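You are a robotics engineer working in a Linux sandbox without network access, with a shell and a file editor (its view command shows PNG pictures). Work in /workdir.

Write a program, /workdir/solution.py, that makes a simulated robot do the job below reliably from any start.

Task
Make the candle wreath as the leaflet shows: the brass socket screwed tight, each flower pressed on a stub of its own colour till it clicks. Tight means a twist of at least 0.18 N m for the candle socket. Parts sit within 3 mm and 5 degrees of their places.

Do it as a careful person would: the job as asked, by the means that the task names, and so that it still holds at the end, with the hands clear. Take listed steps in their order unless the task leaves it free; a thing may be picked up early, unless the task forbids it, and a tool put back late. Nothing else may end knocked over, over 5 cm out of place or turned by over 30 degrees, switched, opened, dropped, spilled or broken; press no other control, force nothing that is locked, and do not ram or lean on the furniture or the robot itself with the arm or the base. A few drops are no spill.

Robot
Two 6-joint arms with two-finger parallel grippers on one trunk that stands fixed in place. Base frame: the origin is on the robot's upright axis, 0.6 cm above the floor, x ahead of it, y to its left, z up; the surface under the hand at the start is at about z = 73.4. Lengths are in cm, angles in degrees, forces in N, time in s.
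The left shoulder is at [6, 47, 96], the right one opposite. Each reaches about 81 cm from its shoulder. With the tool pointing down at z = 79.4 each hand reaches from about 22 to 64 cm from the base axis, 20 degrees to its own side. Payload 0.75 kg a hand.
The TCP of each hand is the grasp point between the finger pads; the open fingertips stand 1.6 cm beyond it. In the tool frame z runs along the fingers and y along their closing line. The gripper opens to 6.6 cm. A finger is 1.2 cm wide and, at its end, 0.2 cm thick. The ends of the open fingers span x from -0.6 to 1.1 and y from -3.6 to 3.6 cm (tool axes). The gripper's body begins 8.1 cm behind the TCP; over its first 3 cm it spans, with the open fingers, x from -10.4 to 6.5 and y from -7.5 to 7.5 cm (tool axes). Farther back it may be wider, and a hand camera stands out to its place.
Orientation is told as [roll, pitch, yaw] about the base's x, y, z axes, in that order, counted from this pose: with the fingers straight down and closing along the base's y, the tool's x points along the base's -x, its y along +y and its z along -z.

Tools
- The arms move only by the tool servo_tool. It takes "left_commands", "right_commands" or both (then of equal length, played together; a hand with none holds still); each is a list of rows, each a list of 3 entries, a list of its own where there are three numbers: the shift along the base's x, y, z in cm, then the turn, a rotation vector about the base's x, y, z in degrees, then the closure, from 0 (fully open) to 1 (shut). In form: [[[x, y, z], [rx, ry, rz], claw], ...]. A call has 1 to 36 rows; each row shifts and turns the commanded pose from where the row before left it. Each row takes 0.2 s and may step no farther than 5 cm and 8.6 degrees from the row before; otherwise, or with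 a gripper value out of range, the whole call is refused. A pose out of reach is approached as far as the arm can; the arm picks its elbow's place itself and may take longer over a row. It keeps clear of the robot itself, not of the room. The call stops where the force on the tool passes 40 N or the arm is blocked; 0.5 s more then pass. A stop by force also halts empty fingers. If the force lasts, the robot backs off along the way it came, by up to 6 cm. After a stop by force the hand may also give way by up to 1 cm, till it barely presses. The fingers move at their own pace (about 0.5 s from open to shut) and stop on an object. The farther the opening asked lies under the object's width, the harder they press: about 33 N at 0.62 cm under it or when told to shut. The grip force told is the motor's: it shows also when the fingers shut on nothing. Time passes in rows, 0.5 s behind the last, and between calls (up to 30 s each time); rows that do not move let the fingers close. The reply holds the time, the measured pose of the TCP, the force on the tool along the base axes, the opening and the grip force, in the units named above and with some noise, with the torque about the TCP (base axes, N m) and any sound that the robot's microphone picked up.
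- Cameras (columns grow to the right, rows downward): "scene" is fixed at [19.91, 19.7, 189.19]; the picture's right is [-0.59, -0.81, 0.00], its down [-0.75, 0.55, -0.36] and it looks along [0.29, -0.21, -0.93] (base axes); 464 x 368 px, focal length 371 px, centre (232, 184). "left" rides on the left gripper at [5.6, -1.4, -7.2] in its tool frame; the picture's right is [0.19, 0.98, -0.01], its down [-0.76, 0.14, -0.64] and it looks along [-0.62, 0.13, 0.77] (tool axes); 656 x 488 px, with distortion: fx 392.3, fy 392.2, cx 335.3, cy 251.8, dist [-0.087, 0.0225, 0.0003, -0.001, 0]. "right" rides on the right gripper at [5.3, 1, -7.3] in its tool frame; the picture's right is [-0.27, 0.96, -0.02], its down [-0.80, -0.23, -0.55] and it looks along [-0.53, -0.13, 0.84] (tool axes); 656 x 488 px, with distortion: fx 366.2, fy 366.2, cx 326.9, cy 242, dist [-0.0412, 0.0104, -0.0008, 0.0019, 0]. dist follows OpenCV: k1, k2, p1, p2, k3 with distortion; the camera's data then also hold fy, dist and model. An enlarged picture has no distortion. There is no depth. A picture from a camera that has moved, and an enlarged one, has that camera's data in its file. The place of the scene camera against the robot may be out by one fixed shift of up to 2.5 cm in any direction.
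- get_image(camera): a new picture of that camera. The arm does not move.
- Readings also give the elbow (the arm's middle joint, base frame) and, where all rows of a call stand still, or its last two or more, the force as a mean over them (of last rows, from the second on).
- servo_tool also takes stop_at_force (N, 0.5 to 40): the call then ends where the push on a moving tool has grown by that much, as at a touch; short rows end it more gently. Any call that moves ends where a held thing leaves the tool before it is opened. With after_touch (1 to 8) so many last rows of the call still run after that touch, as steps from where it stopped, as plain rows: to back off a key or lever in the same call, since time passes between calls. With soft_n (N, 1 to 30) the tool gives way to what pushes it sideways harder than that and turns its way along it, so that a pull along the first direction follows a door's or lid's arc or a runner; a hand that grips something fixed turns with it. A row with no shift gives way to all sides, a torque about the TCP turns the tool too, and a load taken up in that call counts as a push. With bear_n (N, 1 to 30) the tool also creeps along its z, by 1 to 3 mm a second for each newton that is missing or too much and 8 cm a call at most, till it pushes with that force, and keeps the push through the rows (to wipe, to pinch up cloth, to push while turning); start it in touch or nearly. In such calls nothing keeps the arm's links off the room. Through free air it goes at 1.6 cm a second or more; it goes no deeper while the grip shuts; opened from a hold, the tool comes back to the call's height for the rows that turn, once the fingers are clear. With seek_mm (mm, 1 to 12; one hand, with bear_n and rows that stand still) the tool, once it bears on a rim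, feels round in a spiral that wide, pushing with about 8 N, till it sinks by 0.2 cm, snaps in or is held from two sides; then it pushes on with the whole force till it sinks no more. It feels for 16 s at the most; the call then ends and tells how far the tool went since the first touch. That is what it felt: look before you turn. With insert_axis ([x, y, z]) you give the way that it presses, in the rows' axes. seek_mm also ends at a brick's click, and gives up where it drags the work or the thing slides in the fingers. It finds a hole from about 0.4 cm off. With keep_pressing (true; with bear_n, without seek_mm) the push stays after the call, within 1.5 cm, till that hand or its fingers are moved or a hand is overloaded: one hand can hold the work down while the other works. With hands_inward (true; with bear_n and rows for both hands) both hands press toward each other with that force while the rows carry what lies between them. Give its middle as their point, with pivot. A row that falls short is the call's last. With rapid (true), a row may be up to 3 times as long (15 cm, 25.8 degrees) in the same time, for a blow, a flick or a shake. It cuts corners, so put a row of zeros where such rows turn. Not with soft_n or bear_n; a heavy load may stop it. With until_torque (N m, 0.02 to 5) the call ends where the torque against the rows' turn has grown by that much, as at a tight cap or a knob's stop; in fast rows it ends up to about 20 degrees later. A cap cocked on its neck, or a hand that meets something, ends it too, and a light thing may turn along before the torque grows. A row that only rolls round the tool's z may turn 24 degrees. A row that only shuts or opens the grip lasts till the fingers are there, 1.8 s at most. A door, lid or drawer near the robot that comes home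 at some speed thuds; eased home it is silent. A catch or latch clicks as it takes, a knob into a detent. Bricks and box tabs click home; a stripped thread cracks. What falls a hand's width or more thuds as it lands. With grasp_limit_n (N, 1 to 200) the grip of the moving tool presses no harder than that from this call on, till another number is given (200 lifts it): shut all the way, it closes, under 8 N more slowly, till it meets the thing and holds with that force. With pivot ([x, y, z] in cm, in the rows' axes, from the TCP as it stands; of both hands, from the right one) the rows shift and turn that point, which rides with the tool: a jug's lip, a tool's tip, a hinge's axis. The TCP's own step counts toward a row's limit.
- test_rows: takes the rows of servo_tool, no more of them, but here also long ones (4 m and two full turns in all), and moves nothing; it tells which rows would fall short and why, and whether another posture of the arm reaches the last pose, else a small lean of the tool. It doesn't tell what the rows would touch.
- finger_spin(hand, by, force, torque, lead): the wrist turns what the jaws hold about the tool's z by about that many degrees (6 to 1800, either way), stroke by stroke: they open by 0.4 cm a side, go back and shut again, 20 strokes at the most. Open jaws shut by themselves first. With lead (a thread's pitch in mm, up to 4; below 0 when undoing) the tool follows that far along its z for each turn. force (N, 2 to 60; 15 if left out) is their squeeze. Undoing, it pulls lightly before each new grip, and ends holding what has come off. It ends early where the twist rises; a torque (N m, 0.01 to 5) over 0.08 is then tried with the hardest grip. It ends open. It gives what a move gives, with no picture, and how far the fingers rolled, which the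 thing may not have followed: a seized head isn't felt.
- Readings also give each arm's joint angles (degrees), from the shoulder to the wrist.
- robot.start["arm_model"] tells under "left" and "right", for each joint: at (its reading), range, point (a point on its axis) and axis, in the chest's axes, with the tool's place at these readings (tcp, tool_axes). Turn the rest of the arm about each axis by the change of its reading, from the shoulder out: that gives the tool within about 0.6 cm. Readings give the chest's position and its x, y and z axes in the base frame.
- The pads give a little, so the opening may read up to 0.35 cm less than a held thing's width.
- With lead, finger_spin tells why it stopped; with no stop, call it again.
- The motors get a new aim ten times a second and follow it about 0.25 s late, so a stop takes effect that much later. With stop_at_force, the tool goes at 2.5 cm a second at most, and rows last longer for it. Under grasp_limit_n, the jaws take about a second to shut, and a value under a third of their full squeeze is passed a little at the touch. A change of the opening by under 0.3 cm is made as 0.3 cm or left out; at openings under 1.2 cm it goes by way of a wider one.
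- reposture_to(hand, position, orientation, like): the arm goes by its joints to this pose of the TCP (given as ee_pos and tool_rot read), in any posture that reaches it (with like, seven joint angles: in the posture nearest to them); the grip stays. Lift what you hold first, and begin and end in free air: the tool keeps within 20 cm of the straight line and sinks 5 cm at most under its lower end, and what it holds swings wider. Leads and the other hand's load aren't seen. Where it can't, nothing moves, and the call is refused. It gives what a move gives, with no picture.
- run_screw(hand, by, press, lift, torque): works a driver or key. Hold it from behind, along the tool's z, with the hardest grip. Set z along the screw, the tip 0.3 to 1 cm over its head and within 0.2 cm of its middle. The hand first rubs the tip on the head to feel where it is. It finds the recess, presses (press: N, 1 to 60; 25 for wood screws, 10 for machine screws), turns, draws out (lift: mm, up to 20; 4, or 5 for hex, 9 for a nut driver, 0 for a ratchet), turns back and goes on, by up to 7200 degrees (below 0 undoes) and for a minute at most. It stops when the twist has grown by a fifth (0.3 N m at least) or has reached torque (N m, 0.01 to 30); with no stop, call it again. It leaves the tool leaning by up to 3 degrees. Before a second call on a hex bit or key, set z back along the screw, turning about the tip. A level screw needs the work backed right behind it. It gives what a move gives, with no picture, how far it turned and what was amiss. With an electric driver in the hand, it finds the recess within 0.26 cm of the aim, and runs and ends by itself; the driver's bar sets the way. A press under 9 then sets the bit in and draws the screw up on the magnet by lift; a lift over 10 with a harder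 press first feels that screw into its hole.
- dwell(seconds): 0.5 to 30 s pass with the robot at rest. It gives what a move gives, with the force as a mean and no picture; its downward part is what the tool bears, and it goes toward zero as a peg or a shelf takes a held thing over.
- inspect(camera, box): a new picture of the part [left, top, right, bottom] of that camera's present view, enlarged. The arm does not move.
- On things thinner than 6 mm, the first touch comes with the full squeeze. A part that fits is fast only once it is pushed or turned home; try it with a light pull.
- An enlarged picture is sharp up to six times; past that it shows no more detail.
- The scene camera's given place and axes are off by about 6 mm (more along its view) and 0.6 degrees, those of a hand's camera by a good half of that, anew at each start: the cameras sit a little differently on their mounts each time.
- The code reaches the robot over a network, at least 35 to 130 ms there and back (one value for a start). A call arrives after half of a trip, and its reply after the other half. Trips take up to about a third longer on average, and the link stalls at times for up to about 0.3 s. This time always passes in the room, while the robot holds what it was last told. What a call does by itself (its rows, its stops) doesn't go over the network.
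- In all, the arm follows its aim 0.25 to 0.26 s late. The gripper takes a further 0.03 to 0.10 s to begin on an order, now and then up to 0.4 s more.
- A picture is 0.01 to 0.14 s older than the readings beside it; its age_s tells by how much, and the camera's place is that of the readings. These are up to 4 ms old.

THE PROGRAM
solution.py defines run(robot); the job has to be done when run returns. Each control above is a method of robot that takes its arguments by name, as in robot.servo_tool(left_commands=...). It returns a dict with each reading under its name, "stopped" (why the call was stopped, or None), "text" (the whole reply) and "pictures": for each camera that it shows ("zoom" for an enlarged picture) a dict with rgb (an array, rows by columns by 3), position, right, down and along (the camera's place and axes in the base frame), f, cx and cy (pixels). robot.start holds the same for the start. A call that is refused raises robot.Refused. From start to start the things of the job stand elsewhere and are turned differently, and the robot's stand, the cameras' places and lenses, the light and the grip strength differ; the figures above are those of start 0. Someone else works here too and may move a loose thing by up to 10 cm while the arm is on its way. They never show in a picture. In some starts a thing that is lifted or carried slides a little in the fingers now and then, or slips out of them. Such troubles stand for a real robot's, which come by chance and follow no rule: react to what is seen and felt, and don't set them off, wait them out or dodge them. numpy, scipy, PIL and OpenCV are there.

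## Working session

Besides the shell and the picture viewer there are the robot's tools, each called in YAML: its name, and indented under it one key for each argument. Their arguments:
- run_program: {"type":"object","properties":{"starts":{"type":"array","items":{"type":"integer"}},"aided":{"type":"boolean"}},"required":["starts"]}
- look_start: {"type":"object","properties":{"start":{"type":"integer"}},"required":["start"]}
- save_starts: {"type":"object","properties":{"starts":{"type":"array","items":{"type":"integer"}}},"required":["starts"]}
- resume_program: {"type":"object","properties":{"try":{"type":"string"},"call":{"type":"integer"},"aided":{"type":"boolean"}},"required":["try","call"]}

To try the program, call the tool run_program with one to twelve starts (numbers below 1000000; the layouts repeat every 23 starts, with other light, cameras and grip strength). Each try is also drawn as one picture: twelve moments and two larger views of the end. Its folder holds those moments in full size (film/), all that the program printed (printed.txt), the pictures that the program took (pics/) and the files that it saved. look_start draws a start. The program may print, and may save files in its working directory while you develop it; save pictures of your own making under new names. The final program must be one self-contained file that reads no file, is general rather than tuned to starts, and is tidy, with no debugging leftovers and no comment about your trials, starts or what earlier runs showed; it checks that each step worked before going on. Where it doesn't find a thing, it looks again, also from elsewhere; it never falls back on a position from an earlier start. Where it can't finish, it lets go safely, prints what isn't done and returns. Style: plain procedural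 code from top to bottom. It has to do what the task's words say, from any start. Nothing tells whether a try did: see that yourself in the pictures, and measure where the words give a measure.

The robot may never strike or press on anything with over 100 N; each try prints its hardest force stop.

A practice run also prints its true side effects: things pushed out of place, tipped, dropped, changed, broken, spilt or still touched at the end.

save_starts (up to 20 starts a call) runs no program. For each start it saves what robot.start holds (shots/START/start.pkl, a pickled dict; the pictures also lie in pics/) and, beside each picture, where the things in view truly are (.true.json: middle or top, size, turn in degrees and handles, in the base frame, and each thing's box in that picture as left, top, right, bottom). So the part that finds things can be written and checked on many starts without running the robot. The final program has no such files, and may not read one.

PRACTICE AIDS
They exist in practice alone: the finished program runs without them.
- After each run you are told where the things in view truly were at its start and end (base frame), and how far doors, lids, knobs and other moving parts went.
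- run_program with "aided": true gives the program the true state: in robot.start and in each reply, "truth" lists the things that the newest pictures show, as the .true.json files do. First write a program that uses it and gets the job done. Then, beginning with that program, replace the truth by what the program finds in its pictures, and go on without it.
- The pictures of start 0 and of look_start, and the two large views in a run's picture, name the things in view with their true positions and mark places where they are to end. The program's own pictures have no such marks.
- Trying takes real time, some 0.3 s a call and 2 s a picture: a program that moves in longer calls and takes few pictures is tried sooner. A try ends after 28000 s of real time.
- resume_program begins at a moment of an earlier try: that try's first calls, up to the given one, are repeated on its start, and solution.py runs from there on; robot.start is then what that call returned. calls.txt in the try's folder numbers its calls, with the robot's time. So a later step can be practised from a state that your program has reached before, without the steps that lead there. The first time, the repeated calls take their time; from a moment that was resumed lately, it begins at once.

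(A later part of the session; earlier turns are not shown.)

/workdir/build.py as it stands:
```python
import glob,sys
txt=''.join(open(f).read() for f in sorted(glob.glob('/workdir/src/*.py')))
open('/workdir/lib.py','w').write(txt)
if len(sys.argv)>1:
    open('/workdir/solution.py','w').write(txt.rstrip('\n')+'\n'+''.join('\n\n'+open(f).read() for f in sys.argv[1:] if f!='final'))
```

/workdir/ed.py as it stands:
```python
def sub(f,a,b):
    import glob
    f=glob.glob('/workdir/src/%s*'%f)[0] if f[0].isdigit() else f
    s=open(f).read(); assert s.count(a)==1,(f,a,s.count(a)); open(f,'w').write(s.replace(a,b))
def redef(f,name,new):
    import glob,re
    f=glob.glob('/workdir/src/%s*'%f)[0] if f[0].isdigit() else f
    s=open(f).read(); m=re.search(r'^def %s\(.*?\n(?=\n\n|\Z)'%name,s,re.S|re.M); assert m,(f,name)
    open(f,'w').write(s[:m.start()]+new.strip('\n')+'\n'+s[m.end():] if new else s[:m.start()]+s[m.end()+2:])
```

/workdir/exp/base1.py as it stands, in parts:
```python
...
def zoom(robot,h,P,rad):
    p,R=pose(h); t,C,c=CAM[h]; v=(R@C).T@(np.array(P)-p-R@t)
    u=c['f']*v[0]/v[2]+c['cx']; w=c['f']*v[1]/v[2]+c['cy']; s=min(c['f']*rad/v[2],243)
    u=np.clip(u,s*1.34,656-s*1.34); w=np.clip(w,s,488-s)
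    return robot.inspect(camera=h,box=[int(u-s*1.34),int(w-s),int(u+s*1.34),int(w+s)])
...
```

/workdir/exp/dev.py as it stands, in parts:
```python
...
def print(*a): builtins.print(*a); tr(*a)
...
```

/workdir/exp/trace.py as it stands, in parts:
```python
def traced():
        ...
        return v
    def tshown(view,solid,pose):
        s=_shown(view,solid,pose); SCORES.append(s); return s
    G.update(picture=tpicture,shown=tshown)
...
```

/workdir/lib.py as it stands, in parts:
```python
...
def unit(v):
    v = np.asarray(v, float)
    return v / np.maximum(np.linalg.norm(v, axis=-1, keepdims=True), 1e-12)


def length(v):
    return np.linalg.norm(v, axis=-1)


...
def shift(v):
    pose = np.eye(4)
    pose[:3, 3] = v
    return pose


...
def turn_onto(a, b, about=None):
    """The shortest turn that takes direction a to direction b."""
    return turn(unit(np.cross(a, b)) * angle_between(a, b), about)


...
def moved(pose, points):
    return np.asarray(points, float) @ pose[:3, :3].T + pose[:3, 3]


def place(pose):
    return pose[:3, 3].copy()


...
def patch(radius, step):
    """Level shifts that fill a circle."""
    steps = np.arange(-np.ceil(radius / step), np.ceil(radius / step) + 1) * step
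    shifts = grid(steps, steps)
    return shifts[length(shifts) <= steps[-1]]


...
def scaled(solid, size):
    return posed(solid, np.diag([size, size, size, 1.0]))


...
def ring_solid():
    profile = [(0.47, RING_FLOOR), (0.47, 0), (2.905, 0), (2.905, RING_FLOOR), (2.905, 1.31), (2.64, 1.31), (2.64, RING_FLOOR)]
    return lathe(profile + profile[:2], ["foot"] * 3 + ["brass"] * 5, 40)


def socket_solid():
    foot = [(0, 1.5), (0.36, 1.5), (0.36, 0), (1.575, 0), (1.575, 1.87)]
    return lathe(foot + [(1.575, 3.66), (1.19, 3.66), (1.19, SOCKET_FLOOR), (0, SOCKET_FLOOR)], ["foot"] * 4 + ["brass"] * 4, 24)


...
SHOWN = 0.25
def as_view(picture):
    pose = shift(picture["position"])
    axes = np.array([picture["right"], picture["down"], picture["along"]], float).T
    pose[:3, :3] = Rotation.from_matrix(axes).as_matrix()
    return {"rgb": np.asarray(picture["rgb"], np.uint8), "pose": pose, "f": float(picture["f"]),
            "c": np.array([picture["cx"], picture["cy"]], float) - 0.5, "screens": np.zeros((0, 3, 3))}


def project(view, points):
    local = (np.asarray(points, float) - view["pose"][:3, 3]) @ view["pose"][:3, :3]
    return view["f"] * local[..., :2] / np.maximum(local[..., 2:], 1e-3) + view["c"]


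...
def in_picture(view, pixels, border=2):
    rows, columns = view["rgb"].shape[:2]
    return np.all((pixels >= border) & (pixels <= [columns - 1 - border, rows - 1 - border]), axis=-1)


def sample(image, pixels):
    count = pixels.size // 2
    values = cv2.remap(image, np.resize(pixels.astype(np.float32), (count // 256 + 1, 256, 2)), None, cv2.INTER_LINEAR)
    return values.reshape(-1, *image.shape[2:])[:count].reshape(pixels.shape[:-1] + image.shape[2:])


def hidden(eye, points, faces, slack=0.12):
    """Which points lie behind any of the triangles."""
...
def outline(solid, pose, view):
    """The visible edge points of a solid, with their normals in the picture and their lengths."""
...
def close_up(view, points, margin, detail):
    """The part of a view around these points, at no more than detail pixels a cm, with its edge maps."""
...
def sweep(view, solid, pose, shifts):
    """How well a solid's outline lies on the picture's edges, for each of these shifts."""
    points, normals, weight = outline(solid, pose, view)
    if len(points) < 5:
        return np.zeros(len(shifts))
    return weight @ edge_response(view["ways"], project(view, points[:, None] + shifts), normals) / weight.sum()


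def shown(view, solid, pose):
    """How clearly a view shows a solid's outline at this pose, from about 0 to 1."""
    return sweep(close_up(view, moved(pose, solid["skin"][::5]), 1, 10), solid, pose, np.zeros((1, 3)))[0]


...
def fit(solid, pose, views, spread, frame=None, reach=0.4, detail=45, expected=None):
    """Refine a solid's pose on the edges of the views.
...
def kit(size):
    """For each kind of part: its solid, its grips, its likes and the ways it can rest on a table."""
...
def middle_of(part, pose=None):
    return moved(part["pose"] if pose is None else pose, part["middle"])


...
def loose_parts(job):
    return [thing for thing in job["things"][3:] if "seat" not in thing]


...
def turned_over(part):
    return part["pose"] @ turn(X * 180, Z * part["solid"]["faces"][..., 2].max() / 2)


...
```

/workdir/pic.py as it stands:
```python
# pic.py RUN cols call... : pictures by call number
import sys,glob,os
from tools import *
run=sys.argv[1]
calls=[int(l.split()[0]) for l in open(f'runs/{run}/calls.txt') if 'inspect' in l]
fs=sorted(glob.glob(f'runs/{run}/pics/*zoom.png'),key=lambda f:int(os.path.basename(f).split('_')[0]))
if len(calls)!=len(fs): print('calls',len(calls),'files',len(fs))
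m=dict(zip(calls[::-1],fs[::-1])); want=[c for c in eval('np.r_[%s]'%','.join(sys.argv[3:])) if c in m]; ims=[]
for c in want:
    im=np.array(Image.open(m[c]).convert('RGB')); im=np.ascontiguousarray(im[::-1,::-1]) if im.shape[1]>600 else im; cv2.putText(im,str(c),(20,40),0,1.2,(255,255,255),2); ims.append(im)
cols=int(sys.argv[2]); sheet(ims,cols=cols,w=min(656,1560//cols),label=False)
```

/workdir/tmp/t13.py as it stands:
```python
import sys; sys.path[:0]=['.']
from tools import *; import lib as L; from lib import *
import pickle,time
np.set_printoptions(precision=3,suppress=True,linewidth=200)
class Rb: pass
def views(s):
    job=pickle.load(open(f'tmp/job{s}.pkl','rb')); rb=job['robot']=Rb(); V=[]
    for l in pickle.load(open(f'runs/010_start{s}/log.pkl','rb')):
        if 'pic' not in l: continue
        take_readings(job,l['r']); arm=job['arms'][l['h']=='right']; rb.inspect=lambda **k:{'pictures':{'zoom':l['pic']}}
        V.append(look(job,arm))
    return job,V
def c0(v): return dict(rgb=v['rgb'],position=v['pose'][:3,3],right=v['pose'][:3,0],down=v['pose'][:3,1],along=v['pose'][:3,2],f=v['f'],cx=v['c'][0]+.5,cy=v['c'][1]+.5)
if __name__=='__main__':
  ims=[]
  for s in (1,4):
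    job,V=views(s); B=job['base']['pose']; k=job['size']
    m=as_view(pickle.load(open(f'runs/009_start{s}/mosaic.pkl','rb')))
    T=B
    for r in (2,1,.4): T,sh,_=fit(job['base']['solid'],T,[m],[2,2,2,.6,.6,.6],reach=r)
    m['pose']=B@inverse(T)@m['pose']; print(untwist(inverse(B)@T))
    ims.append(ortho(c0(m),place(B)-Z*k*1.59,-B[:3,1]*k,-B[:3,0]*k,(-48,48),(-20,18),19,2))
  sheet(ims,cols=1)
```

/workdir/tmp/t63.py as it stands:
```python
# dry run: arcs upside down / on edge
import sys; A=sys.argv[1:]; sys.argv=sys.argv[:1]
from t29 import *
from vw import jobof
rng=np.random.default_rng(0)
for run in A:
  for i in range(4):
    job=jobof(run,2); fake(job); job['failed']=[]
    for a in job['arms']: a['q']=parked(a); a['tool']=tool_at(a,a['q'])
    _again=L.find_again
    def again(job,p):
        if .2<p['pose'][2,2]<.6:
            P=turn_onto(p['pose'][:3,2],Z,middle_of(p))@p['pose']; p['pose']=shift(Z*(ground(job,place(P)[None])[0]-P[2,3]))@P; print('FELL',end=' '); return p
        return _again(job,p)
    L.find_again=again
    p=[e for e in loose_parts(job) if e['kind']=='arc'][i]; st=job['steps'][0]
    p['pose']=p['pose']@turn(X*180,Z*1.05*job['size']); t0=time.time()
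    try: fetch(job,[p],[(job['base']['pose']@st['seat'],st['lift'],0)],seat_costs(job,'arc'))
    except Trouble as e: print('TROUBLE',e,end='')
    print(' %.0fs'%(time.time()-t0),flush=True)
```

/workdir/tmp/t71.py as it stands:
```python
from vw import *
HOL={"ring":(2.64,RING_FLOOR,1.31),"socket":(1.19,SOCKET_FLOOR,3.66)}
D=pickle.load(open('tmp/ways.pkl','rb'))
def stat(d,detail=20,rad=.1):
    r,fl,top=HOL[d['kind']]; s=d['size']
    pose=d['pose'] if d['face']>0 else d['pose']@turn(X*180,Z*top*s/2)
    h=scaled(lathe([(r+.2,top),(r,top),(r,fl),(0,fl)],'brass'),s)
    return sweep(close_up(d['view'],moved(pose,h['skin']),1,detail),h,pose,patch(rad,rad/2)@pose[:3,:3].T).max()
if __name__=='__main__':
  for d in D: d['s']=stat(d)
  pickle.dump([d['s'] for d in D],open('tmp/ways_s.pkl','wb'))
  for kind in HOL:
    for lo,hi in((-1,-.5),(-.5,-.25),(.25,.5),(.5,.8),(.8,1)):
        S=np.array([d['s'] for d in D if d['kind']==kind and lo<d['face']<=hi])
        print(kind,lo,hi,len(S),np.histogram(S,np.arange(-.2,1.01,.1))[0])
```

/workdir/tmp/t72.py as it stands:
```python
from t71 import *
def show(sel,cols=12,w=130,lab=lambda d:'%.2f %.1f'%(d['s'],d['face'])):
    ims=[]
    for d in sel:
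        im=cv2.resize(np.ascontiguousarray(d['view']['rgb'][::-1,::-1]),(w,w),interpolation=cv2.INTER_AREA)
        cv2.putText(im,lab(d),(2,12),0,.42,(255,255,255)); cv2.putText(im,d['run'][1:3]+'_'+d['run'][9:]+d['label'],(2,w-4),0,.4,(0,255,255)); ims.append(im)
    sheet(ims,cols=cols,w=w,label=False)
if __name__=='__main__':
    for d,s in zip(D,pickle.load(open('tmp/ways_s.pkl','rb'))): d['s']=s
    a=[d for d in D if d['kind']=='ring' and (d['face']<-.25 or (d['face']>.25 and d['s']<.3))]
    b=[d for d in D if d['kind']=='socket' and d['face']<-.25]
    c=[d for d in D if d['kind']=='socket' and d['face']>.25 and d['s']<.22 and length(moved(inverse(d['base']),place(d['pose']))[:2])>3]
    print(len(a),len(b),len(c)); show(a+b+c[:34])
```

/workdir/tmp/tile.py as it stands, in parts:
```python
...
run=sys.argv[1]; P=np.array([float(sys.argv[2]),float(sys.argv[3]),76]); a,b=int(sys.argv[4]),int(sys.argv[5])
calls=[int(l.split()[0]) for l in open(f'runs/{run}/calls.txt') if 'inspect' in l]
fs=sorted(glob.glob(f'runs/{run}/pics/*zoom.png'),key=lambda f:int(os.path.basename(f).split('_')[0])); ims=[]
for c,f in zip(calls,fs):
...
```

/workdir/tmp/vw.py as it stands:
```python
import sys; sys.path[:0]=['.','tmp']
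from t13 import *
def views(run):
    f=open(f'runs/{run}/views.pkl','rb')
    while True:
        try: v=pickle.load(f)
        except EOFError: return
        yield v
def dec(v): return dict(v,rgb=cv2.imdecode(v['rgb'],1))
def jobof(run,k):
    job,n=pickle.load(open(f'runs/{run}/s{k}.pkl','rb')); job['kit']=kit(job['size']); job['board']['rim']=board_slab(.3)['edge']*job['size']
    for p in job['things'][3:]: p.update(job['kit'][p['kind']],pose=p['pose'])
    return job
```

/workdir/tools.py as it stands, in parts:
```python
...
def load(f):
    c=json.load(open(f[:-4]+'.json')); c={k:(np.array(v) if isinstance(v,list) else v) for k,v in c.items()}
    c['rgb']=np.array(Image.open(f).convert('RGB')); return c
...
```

View /workdir/tmp/a.png

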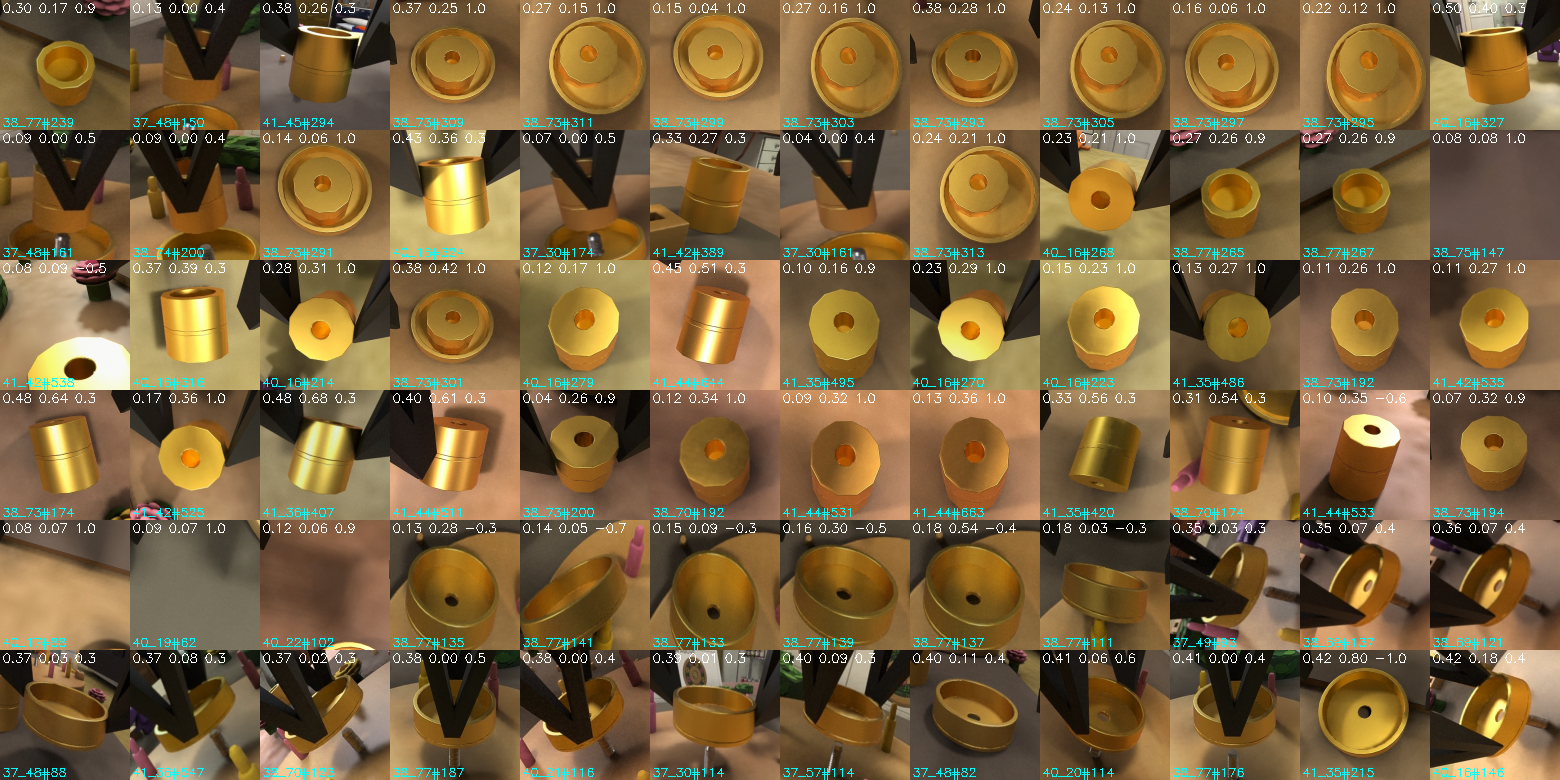

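```bash
cd /workdir && cat > tmp/t75.py <<'E'
from t72 import *
KIT={}
def stat3(d):
    s=d['size']; v=d['view']; key=(d['kind'],s)
    if key not in KIT: KIT[key]=scaled(ring_solid() if d['kind']=='ring' else socket_solid(),s)
    solid=KIT[key]; part=dict(solid=solid,pose=d['pose']); over=turned_over(part)
    to,away=[fit(solid,p,[v],[.3]*3+[2]*3)[0] for p in((d['pose'],over) if d['face']>0 else (over,d['pose']))]
    inner=((solid['one']+solid['two'])*solid['edge'])[:,:2].sum(1)<-1
    rim=dict(solid,**{k:solid[k][inner] for k in('edge','span','one','two','sharp')})
    return shown(v,rim,to),sweep(close_up(v,moved(to,solid['skin'][::5]),1,20),rim,to,np.zeros((1,3)))[0],shown(v,solid,away)
if __name__=='__main__':
    from multiprocessing import Pool
    I=[i for i in pickle.load(open('tmp/ways2.pkl','rb'))[0] if abs(D[i]['face'])>.55]
    with Pool(2) as p: R=np.array(p.map(stat3,[D[i] for i in I],20))
    S=[dict(D[i],r=r) for i,r in zip(I,R)]
    for kind in HOL:
        M=np.array([d['r'] for d in S if d['kind']==kind])
        for name,v in(('rim10',M[:,0]),('rim20',M[:,1]),('out',M[:,2]),('d10',M[:,0]-M[:,2]),('d20',M[:,1]-M[:,2])): print(kind,name,np.histogram(v,np.arange(-1,1.01,.1))[0])
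    sel=sorted([d for d in S if d['kind']=='socket' and d['r'][0]-d['r'][2]>-.55],key=lambda d:d['r'][0]-d['r'][2])[:36]+sorted([d for d in S if d['kind']=='ring'],key=lambda d:d['r'][0]-d['r'][2])[:12]
    show(sel,lab=lambda d:'%.2f %.2f %.2f'%tuple(d['r']))
E
python3 tmp/t75.py
```

```text
ring rim10 [ 0  0  0  0  0  0  0  0  0  2  0  1  0  1  1  4 54 98 61  8]
ring rim20 [ 0  0  0  0  0  0  0  0  0  2  0  1  1  0  1  2 37 87 86 13]
ring out [ 0  0  0  0  0  0  0  0  0  1  1  1  1  0  0  0 15 79 92 40]
ring d10 [  0   0   0   0   0   0   1   9  54 108  51   7   0   0   0   0   0   0   0   0]
ring d20 [  0   0   0   0   0   0   2   7  37 107  64  13   0   0   0   0   0   0   0   0]
socket rim10 [  0   0   0   0   0   0   0   0   1  18   9   5   3   9   2   7  66 103  42   4]
socket rim20 [  0   0   0   0   0   0   0   0   2  17  13   3   6   6   1   6  40 102  65   8]
socket out [  0   0   0   0   0   0   0   0   0   0   1   0   0   3   1  41  60 132  31   0]
socket d10 [ 2 14  9  7  2  1  4  6 12 76 78 37 21  0  0  0  0  0  0  0]
socket d20 [  2  11  14   6   2   4   5   2   3  41 109  56  14   0   0   0   0   0   0   0]
```

View /workdir/tmp/a.png

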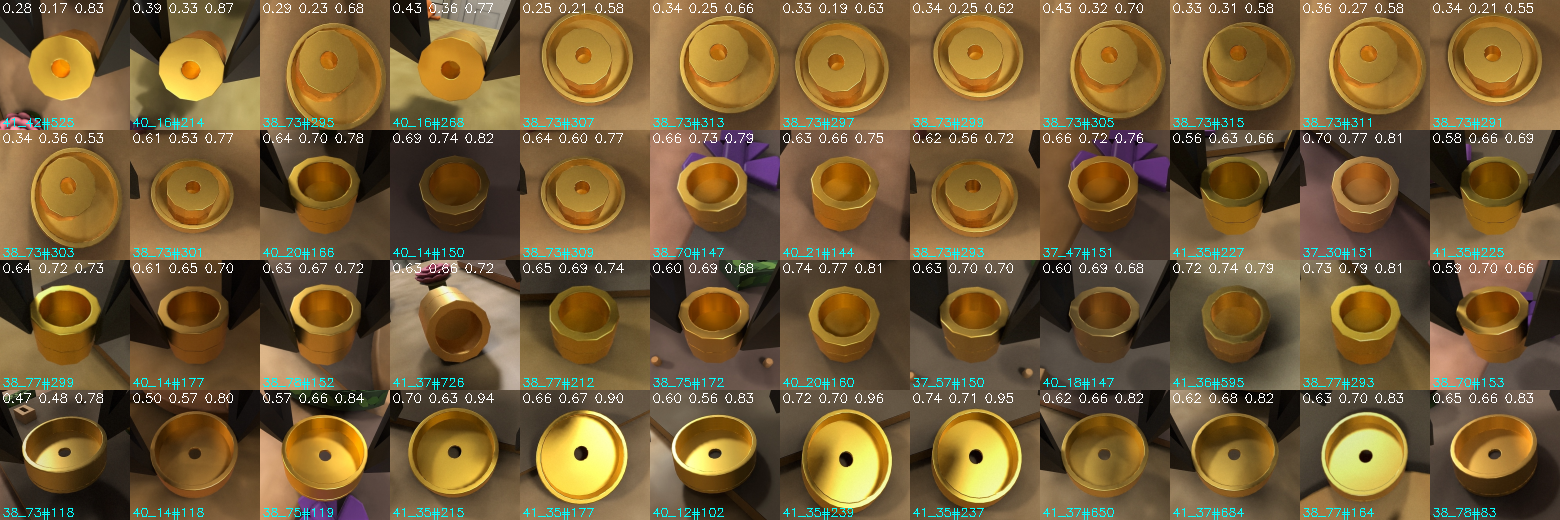

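```bash
cd /workdir && python3 - <<'E'
import sys; sys.path.insert(0,'.')
from ed import *
redef('62','way_up','''def shows_mouth(solid, view, toward_view, away):
    """Whether ring or socket shows its inner rim at least half as clearly as its outline."""
    toward_view, away = (fit(solid, pose, [view], [0.3] * 3 + [2] * 3)[0] for pose in (toward_view, away))
    inner = ((solid["one"] + solid["two"]) * solid["edge"])[:, :2].sum(1) < -1
    rim = dict(solid, **{key: solid[key][inner] for key in ("edge", "span", "one", "two", "sharp")})
    return shown(view, rim, toward_view, 20) > shown(view, solid, away) / 2


def way_up(part, view):
    """A part's pose, turned over if the view shows it the other way up. An arc has its leaves on top."""
    solid, pose, over = part["solid"], part["pose"], turned_over(part)
    facing = unit(place(view["pose"]) - middle_of(part)) @ pose[:3, 2]
    toward_view, away = (pose, over) if facing > 0 else (over, pose)
    if "seat" in part:
        return pose
    if part["kind"] in ("ring", "socket") and abs(facing) > 0.55 and shown(view, solid, away) > 2 * SHOWN:
        return toward_view if shows_mouth(solid, view, toward_view, away) else away
    top = moved(pose, solid["skin"][solid["normal"] @ pose[2, :3] > 0.8])
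    top = top[in_picture(view, project(view, top)) & ~hidden(place(view["pose"]), top, view["screens"])]
    if part["kind"] == "arc" and abs(pose[2, 2]) > 0.9 and len(top) > 150:
        near = close_up(view, top, 1, 10)
        return toward_view if np.percentile(length(sample(near["edges"], project(near, top))), 40) > 1.0 else away
    return pose
''')
sub('30','def shown(view, solid, pose):','def shown(view, solid, pose, detail=10):')
sub('30','moved(pose, solid["skin"][::5]), 1, 10)','moved(pose, solid["skin"][::5]), 1, detail)')
E
sed -i 's/def tshown(view,solid,pose):/def tshown(view,solid,pose,detail=10):/; s/s=_shown(view,solid,pose);/s=_shown(view,solid,pose,detail);/' exp/trace.py
python3 build.py; cat > tmp/t76.py <<'E'
from vw import *
import glob,os
def st(part,view):
    solid,pose,over=part['solid'],part['pose'],turned_over(part)
    facing=unit(place(view["pose"]) - middle_of(part)) @ pose[:3, 2]
    to,away=(pose,over) if facing>0 else (over,pose); o=shown(view,solid,away)
    to,away=(fit(solid,p,[view],[.3]*3+[2]*3)[0] for p in(to,away))
    inner=((solid["one"]+solid["two"])*solid["edge"])[:,:2].sum(1)<-1
    rim=dict(solid,**{k:solid[k][inner] for k in("edge","span","one","two","sharp")})
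    return '%s%+.1f %.2f/%.2f(%.2f)'%(part['kind'][:2],facing,shown(view,rim,to,20),shown(view,solid,away),o)
if __name__=='__main__':
  for r in sorted(glob.glob('runs/03[78]*')+glob.glob('runs/04[01]*')):
    k=0 if os.path.exists(r+'/s0.pkl') else 9
    job=jobof(r[5:],k); print(r[5:],*[st(p,job['mosaic']) for p in loose_parts(job) if p['kind'] in('ring','socket')])
E
python3 tmp/t76.py
```

```text
037_start28 so+0.7 0.92/0.75(0.74) ri+0.8 0.87/0.85(0.83)
037_start30 ri+0.9 0.79/0.85(0.85) so+1.0 0.82/0.80(0.80)
037_start46 ri+1.0 0.79/0.88(0.89) so+0.9 0.87/0.72(0.72)
037_start47 so+1.0 0.88/0.74(0.73) ri+1.0 0.83/0.98(0.98)
037_start48 ri+1.0 0.89/0.89(0.89) so+0.9 0.84/0.76(0.76)
037_start49 ri+1.0 0.82/0.89(0.90) so+0.9 0.88/0.73(0.74)
037_start56 ri+0.9 0.79/0.78(0.78) so+0.9 0.89/0.72(0.73)
037_start57 ri+0.9 0.76/0.85(0.85) so+0.9 0.84/0.76(0.76)
038_start69 ri+0.9 0.79/0.85(0.85) so+0.9 0.85/0.71(0.71)
038_start70 ri+1.0 0.95/0.98(0.98) so+0.9 0.91/0.74(0.73)
038_start71 ri+1.0 0.90/0.87(0.91) so+1.0 0.87/0.77(0.76)
038_start73 ri+1.0 0.84/0.93(0.92) so+0.9 0.82/0.77(0.77)
038_start74 ri+0.9 0.79/0.86(0.86) so+0.8 0.86/0.73(0.73)
038_start75 ri+0.9 0.82/0.84(0.84) so+1.0 0.87/0.85(0.84)
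038_start77 ri+1.0 0.87/0.87(0.91) so+1.0 0.89/0.80(0.80)
038_start78 ri+0.9 0.77/0.85(0.85) so+0.9 0.85/0.73(0.73)
040_start12 ri+1.0 0.76/0.91(0.91) so+0.9 0.88/0.76(0.76)
040_start13 ri+1.0 0.73/0.95(0.89) so+0.9 0.89/0.71(0.71)
040_start14 so+1.0 0.86/0.82(0.80) ri+1.0 0.84/0.98(0.97)
040_start15 ri+1.0 0.84/0.91(0.91) so+0.9 0.81/0.77(0.76)
040_start16 so-0.8 0.89/0.77(0.77) ri+0.7 0.83/0.83(0.72)
040_start17 ri+1.0 0.78/0.90(0.88) so+0.9 0.90/0.75(0.75)
040_start18 ri+0.9 0.80/0.81(0.82) so+0.9 0.83/0.74(0.75)
040_start19 ri+0.6 0.81/0.87(0.88) so+0.7 0.83/0.79(0.77)
040_start20 ri+1.0 0.86/0.88(0.88) so+1.0 0.85/0.79(0.79)
040_start21 ri+1.0 0.85/0.93(0.94) so+0.9 0.90/0.76(0.75)
040_start22 ri+1.0 0.80/0.94(0.94) so+0.9 0.84/0.76(0.76)
041_start35 ri+1.0 0.97/0.98(0.98) so+0.0 0.00/0.73(0.73)
041_start36 so-0.0 0.00/0.70(0.70) ri+1.0 0.64/0.97(0.96)
041_start37 ri+1.0 0.74/0.88(0.88) so+0.0 0.88/0.71(0.72)
041_start42 ri+0.8 0.87/0.83(0.82) so+0.4 0.27/0.76(0.75)
041_start44 ri+1.0 0.81/0.91(0.92) so+0.1 0.94/0.71(0.73)
041_start45 ri-0.5 0.82/0.83(0.81) so+0.8 0.76/0.63(0.64)
```

```bash
cd /workdir && cat > tmp/t77.py <<'E'
from t76 import *
run='042_start100'
calls=[int(l.split()[0]) for l in open(f'runs/{run}/calls.txt') if 'inspect' in l]
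fs=sorted(glob.glob(f'runs/{run}/pics/*zoom.png'),key=lambda f:int(os.path.basename(f).split('_')[0]))
m=dict(zip(calls[::-1],fs[::-1])); K=kit(1.0)['ring']
for c,(u,v,r) in {114:(1405-1248,893-741,62),120:(156,1113-988,74),124:(466-312,1129-988,62)}.items():
    view=as_view(load(m[c])); k=656/312; px=np.array([655-u*k,487-v*k]); ray=unit(np.r_[(px-view['c'])/view['f'],1])
    d=view['f']*2.905/(r*k); pose=view['pose']@shift(ray*d)@turn_onto(Z,ray)
    pose=fit(K['solid'],pose,[view],[1,1,1,10,10,1],None,.6)[0]; p=dict(K,pose=pose); q=dict(p,pose=turned_over(p))
    print(c,st(p,view),way_up(p,view) is pose,way_up(q,view) is q['pose'])
for c in range(49,62):
    view=as_view(load(m[c])); P=np.array([54.4,26.5,74.7])
    if in_picture(view,project(view,P),40):
        near=close_up(view,P[None],8,8); sh=patch(3.5,.1); s=sweep(near,K['solid'],shift(P),sh); p=dict(K,pose=fit(K['solid'],shift(P+sh[s.argmax()]),[view],[1,1,3,1,1,1])[0]); print(c,st(p,view))
E
python3 tmp/t77.py; python3 tmp/t63.py 2>&1 | tail -8 | cut -c1-200; rm tmp/ways.pkl
```

```text
114 ri-1.0 0.01/0.97(0.97) True False
120 ri-1.0 0.10/0.96(0.96) True False
124 ri-1.0 0.02/0.92(0.92) True False
52 ri+0.7 0.81/0.87(0.87)
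```

```bash
cd /workdir && cat > tmp/cl.py <<'E'
import sys
L=[l.split() for l in open(f'runs/{sys.argv[1]}/calls.txt')]
s=''
for l in L[int(sys.argv[2])-1:int(sys.argv[3])]:
    s+=('\n%s@%s:'%(l[0],l[1]) if int(l[0])%50==0 else ' ' if int(l[0])%10==0 else '')+{'servo_tool':'.','inspect':'I'}.get(l[3],l[3])+(' '.join(l[4:]))
print(s)
E
python3 tmp/cl.py 042_start105 550 900
```

```text
550@845.0:II......II ..I.I..... I..II..... ....II..II .....II...
600@906.1:...II..I.I .....I..II .........I I..II..... .II......I
650@969.4:I..I.I.... .I.I...... ..I.....II IIIIIIIII. I.I.....II
700@1061.2:IIIIIIIII. I.I..I.I.I .I.....III IIIIIIII.I .I.....III
750@1139.8:IIIIIIII.I .I.....III IIIIIIII.I .I.....III IIIIIIII.I
800@1216.0:.I.....III IIIIIIII.I .I.....III IIIIIIII.I .I.....III
850@1303.7:IIIIIIII.I .I.....III IIIIIIII.I .I.....III IIIIIIII.I
900@1382.5:.
```

```bash
cd /workdir; python3 pic.py 042_start105 5 653:673,690:693,710:722; head -20 tmp/t63.py | cut -c1-200
```

```text
# dry run: arcs upside down / on edge
import sys; A=sys.argv[1:]; sys.argv=sys.argv[:1]
from t29 import *
from vw import jobof
rng=np.random.default_rng(0)
for run in A:
  for i in range(4):
    job=jobof(run,2); fake(job); job['failed']=[]
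    for a in job['arms']: a['q']=parked(a); a['tool']=tool_at(a,a['q'])
    _again=L.find_again
    def again(job,p):
        if .2<p['pose'][2,2]<.6:
            P=turn_onto(p['pose'][:3,2],Z,middle_of(p))@p['pose']; p['pose']=shift(Z*(ground(job,place(P)[None])[0]-P[2,3]))@P; print('FELL',end=' '); return p
        return _again(job,p)
    L.find_again=again
    p=[e for e in loose_parts(job) if e['kind']=='arc'][i]; st=job['steps'][0]
    p['pose']=p['pose']@turn(X*180,Z*1.05*job['size']); t0=time.time()
    try: fetch(job,[p],[(job['base']['pose']@st['seat'],st['lift'],0)],seat_costs(job,'arc'))
    except Trouble as e: print('TROUBLE',e,end='')
    print(' %.0fs'%(time.time()-t0),flush=True)
```

View /workdir/tmp/a.png

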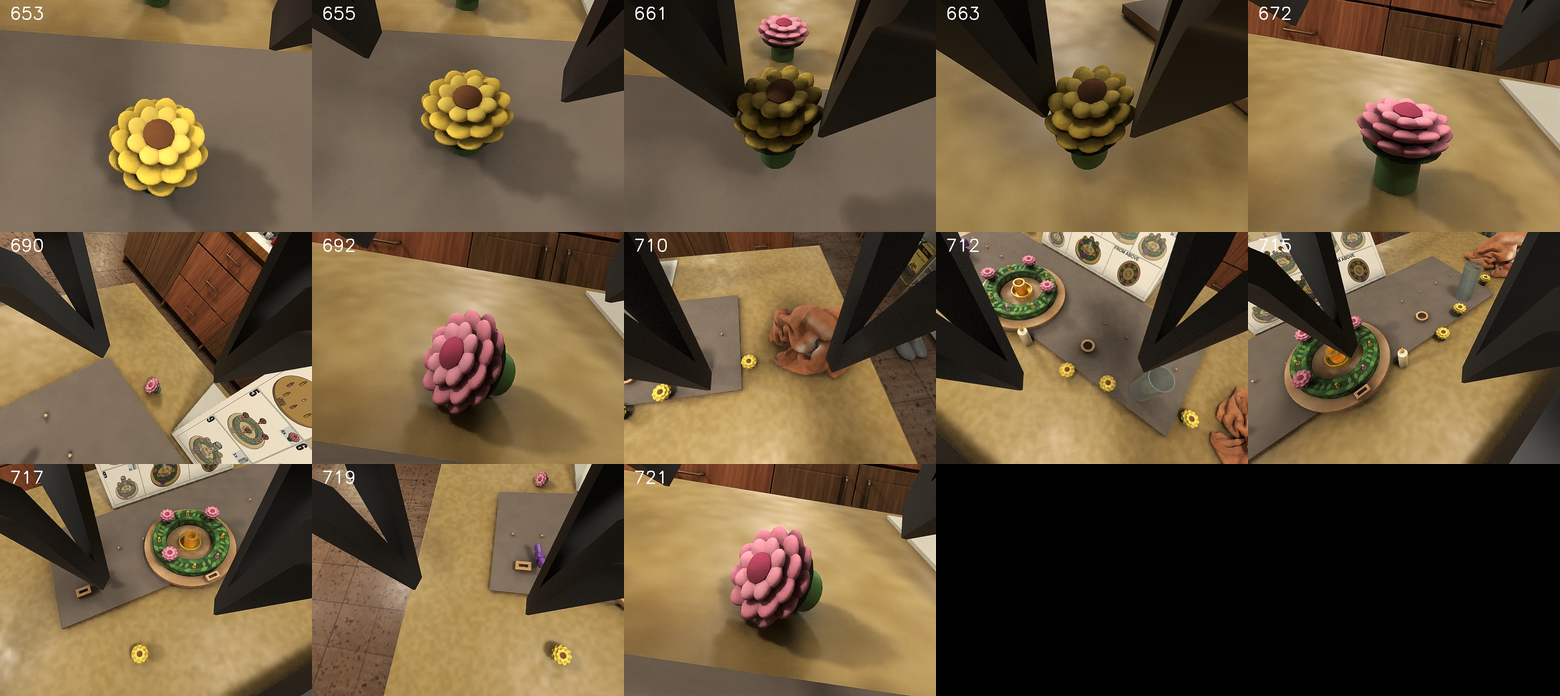

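```bash
cd /workdir && python3 pic.py 042_start105 5 727:742
```

```text
(no output)
```

View /workdir/tmp/a.png

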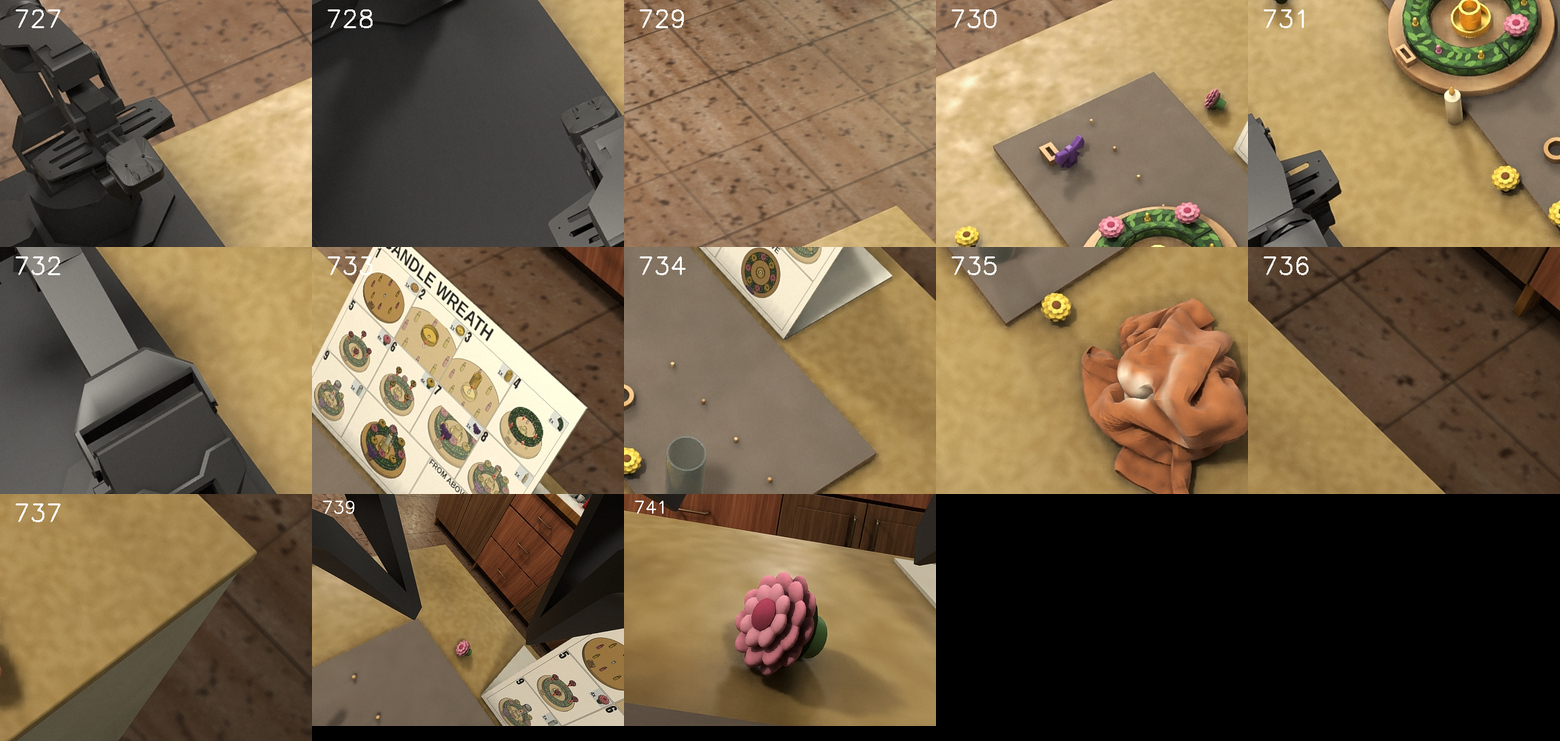

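```bash
cd /workdir && python3 tmp/cl.py 042_start105 900 1010; grep -n "draw_nearer\|CHECKPOINT s9\|CHECKPOINT s10" runs/040_start13/trace.txt; grep -c draw_nearer runs/040*/trace.txt runs/037*/trace.txt | tr '\n' ' '; grep -h draw_nearer runs/040*/trace.txt runs/037*/trace.txt runs/02[67]*/trace.txt | awk '{print $3,$4}' | sort | uniq -c
```

```text
900@1382.5:.I.....I.. I......... IIIIIIIIII I.I.I..I.I .I..I.I.I.
950@1459.8:.I.I.IIIII IIIIII.I.I ..I.I.I..I .I.I..I.I. IIIIIIIIII
1000@1516.8:I.I.I..I.I .
612:CHECKPOINT s9 592 t 887.3
682:CHECKPOINT s10 647 t 971.5
runs/040_start12/trace.txt:0 runs/040_start13/trace.txt:0 runs/040_start14/trace.txt:0 runs/040_start15/trace.txt:1 runs/040_start16/trace.txt:0 runs/040_start17/trace.txt:7 runs/040_start18/trace.txt:1 runs/040_start19/trace.txt:1 runs/040_start20/trace.txt:1 runs/040_start21/trace.txt:10 runs/040_start22/trace.txt:0 runs/037_start28/trace.txt:0 runs/037_start30/trace.txt:1 runs/037_start46/trace.txt:1 runs/037_start47/trace.txt:6 runs/037_start48/trace.txt:1 runs/037_start49/trace.txt:1 runs/037_start56/trace.txt:1 runs/037_start57/trace.txt:2      46 arc 
     10 bow 
```

```bash
cd /workdir && python3 pic.py 042_start105 5 781,821,861,881,901,907,910,921,923,924,931,933,935; cat tmp/t29.py | cut -c1-240; grep -n "def in_range" -A8 src/40_arms.py; grep -n "LIMITS\|JOINT" src/40_arms.py | head
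```

```text
# dry run of the planner
from off import *
def fake(job):
    def pick(job,part,carry):
        a=carry['arm']; T=part['pose']@carry['grip']; q=reach(a,T)
        t0=time.time()
        try: L.route(job,a,raised(a,reach(a,T@shift(-Z*HOVER))))
        except Trouble as e: print('ROUTE',e,end=' ')
        print('%s%s[e%.0f l%.0f o%.1f]'%(a['hand'][0].upper(),middle_of(part)[:2].round(0).astype(int),q[2],angle_between(T[:3,2],-Z),carry['wide']-carry['width']),end='>'); a['load']=part; a['grip']=inverse(carry['grip']); return True
    def put(job,a,pose,o):
        T=tool_for(a,pose); q=reach(a,T); print('%s[e%.0f l%.0f o%.1f]'%(a['load']['kind'][:2],q[2],angle_between(T[:3,2],-Z),o),end='  '); a['load']['pose']=pose; a['load']=None
    def mv(job,a,T,step=1,learn=.7):
        st.append(moved(T,FINGERTIP+X*.4)); a['T']=T
    def again(job,p):
        if st:
            spot,sw,way=st.pop(); h=moved(p['pose'],spot); a=nearest_arm(job,h); print('DRAG[l%.0f b%.0f %.1f]'%(angle_between(poking(a,h,sw)[:3,2],-Z),wrapped(heading(way)-heading(place(a['mount'])-h)),length(way)),end=' '); d=way/10
            p['pose']=min(SIM,key=lambda P:length(moved(P[-1],spot)-h-way))[-2]; SIM.clear()
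        elif 'flower' in p['kind'] and abs(p['pose'][2,2])<.1: p['pose']=grounded(job,p['solid'],turn(unit(np.cross(p['pose'][:3,2],Z))*29,middle_of(p))@p['pose'],job['mosaic'])
        return p
    st=[]; SIM=[]; L.dragged=lambda *a:(lambda r:(len(r)>1 and SIM.append(r),r)[1])(dragged(*a)); L.move=L.glide=L.withdraw=lambda *a,**k:0; L.best_drag=lambda *a:(lambda r:(st.append(r[:3]),r)[1])(best_drag(*a)); L.find_again=again; L.trav
    L.pick_up=pick; L.put_down=put; return pick,put
for s in map(int,sys.argv[1:]):
    job,m=with_parts(s); pick,put=fake(job); T0=time.time()
    steps=leaflet_steps(job); base=job['base']; home=base['pose']
    print('== layout',s,'size %.2f'%job['size'],place(home),[ (place(b)-place(home))[:2].round(1) for b in (steps[0]['berth'],steps[2]['berth'])],'far %.1f'%min(length((place(steps[0]['berth'])-place(a['mount']))[:2]) for a in job['arms']))
    for st in steps:
        t0=time.time()
        try:
            if length(place(st['berth'])-place(base['pose']))>.9:
                print('  slide',end=' ')
                for p in loose_parts(job):
                    if swept_by_base(job,p,place(base['pose']),place(st['berth']))<.8: set_aside(job,p)
                for k in range(3):
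                    c=cheapest_chain(job, base, [], [(st['berth'], 0, 0)], 0.0, fitted_parts(job))[1]
                    if c: break
                    make_room(job, base, [(st['berth'], 0, 0)], 0.0, 0)
                pick(job,base,c[0]); put(job,c[0]['arm'],st['berth'],c[0]['loose']); put_base(job,st['berth']); print()
            print('  ',st['kind'][:6].ljust(6),end=' ')
            parts=[e for e in loose_parts(job) if e['kind']==st['kind']]
            if not parts: raise Trouble('none')
            c=fetch(job,parts,[(base['pose']@st['seat'],st['lift'],0)],seat_costs(job,st['kind'])); p=c['arm']['load']
            put(job,c['arm'],c['goal'],c['loose']-c['width']); p['seat']=inverse(base['pose'])@p['pose']
        except Trouble as e: print('TROUBLE',e,end=' ')
        print('%.0fs'%(time.time()-t0),flush=True)
    print('total %.0f'%(time.time()-T0))
59:def in_range(q, slack=0):
60-    return np.all((q >= JOINTS_LOW - slack) & (q <= JOINTS_HIGH + slack), axis=-1)
61-
62-
63-def parked(arm):
64-    return np.array([85.0 * SIDES[arm["hand"]], -25, 115, 0, 90, 0])
65-
66-
67-def other(job, arm):
8:JOINTS_LOW, JOINTS_HIGH = np.array([-120, -50, 24, -140, 16, -165]), np.array([120, 68.5, 150, 140, 120, 165])
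60:    return np.all((q >= JOINTS_LOW - slack) & (q <= JOINTS_HIGH + slack), axis=-1)
136:        aim = np.minimum(np.maximum(aim, JOINTS_LOW - 6), JOINTS_HIGH + [6, 1.3, 6, 6, 5, 6])
```

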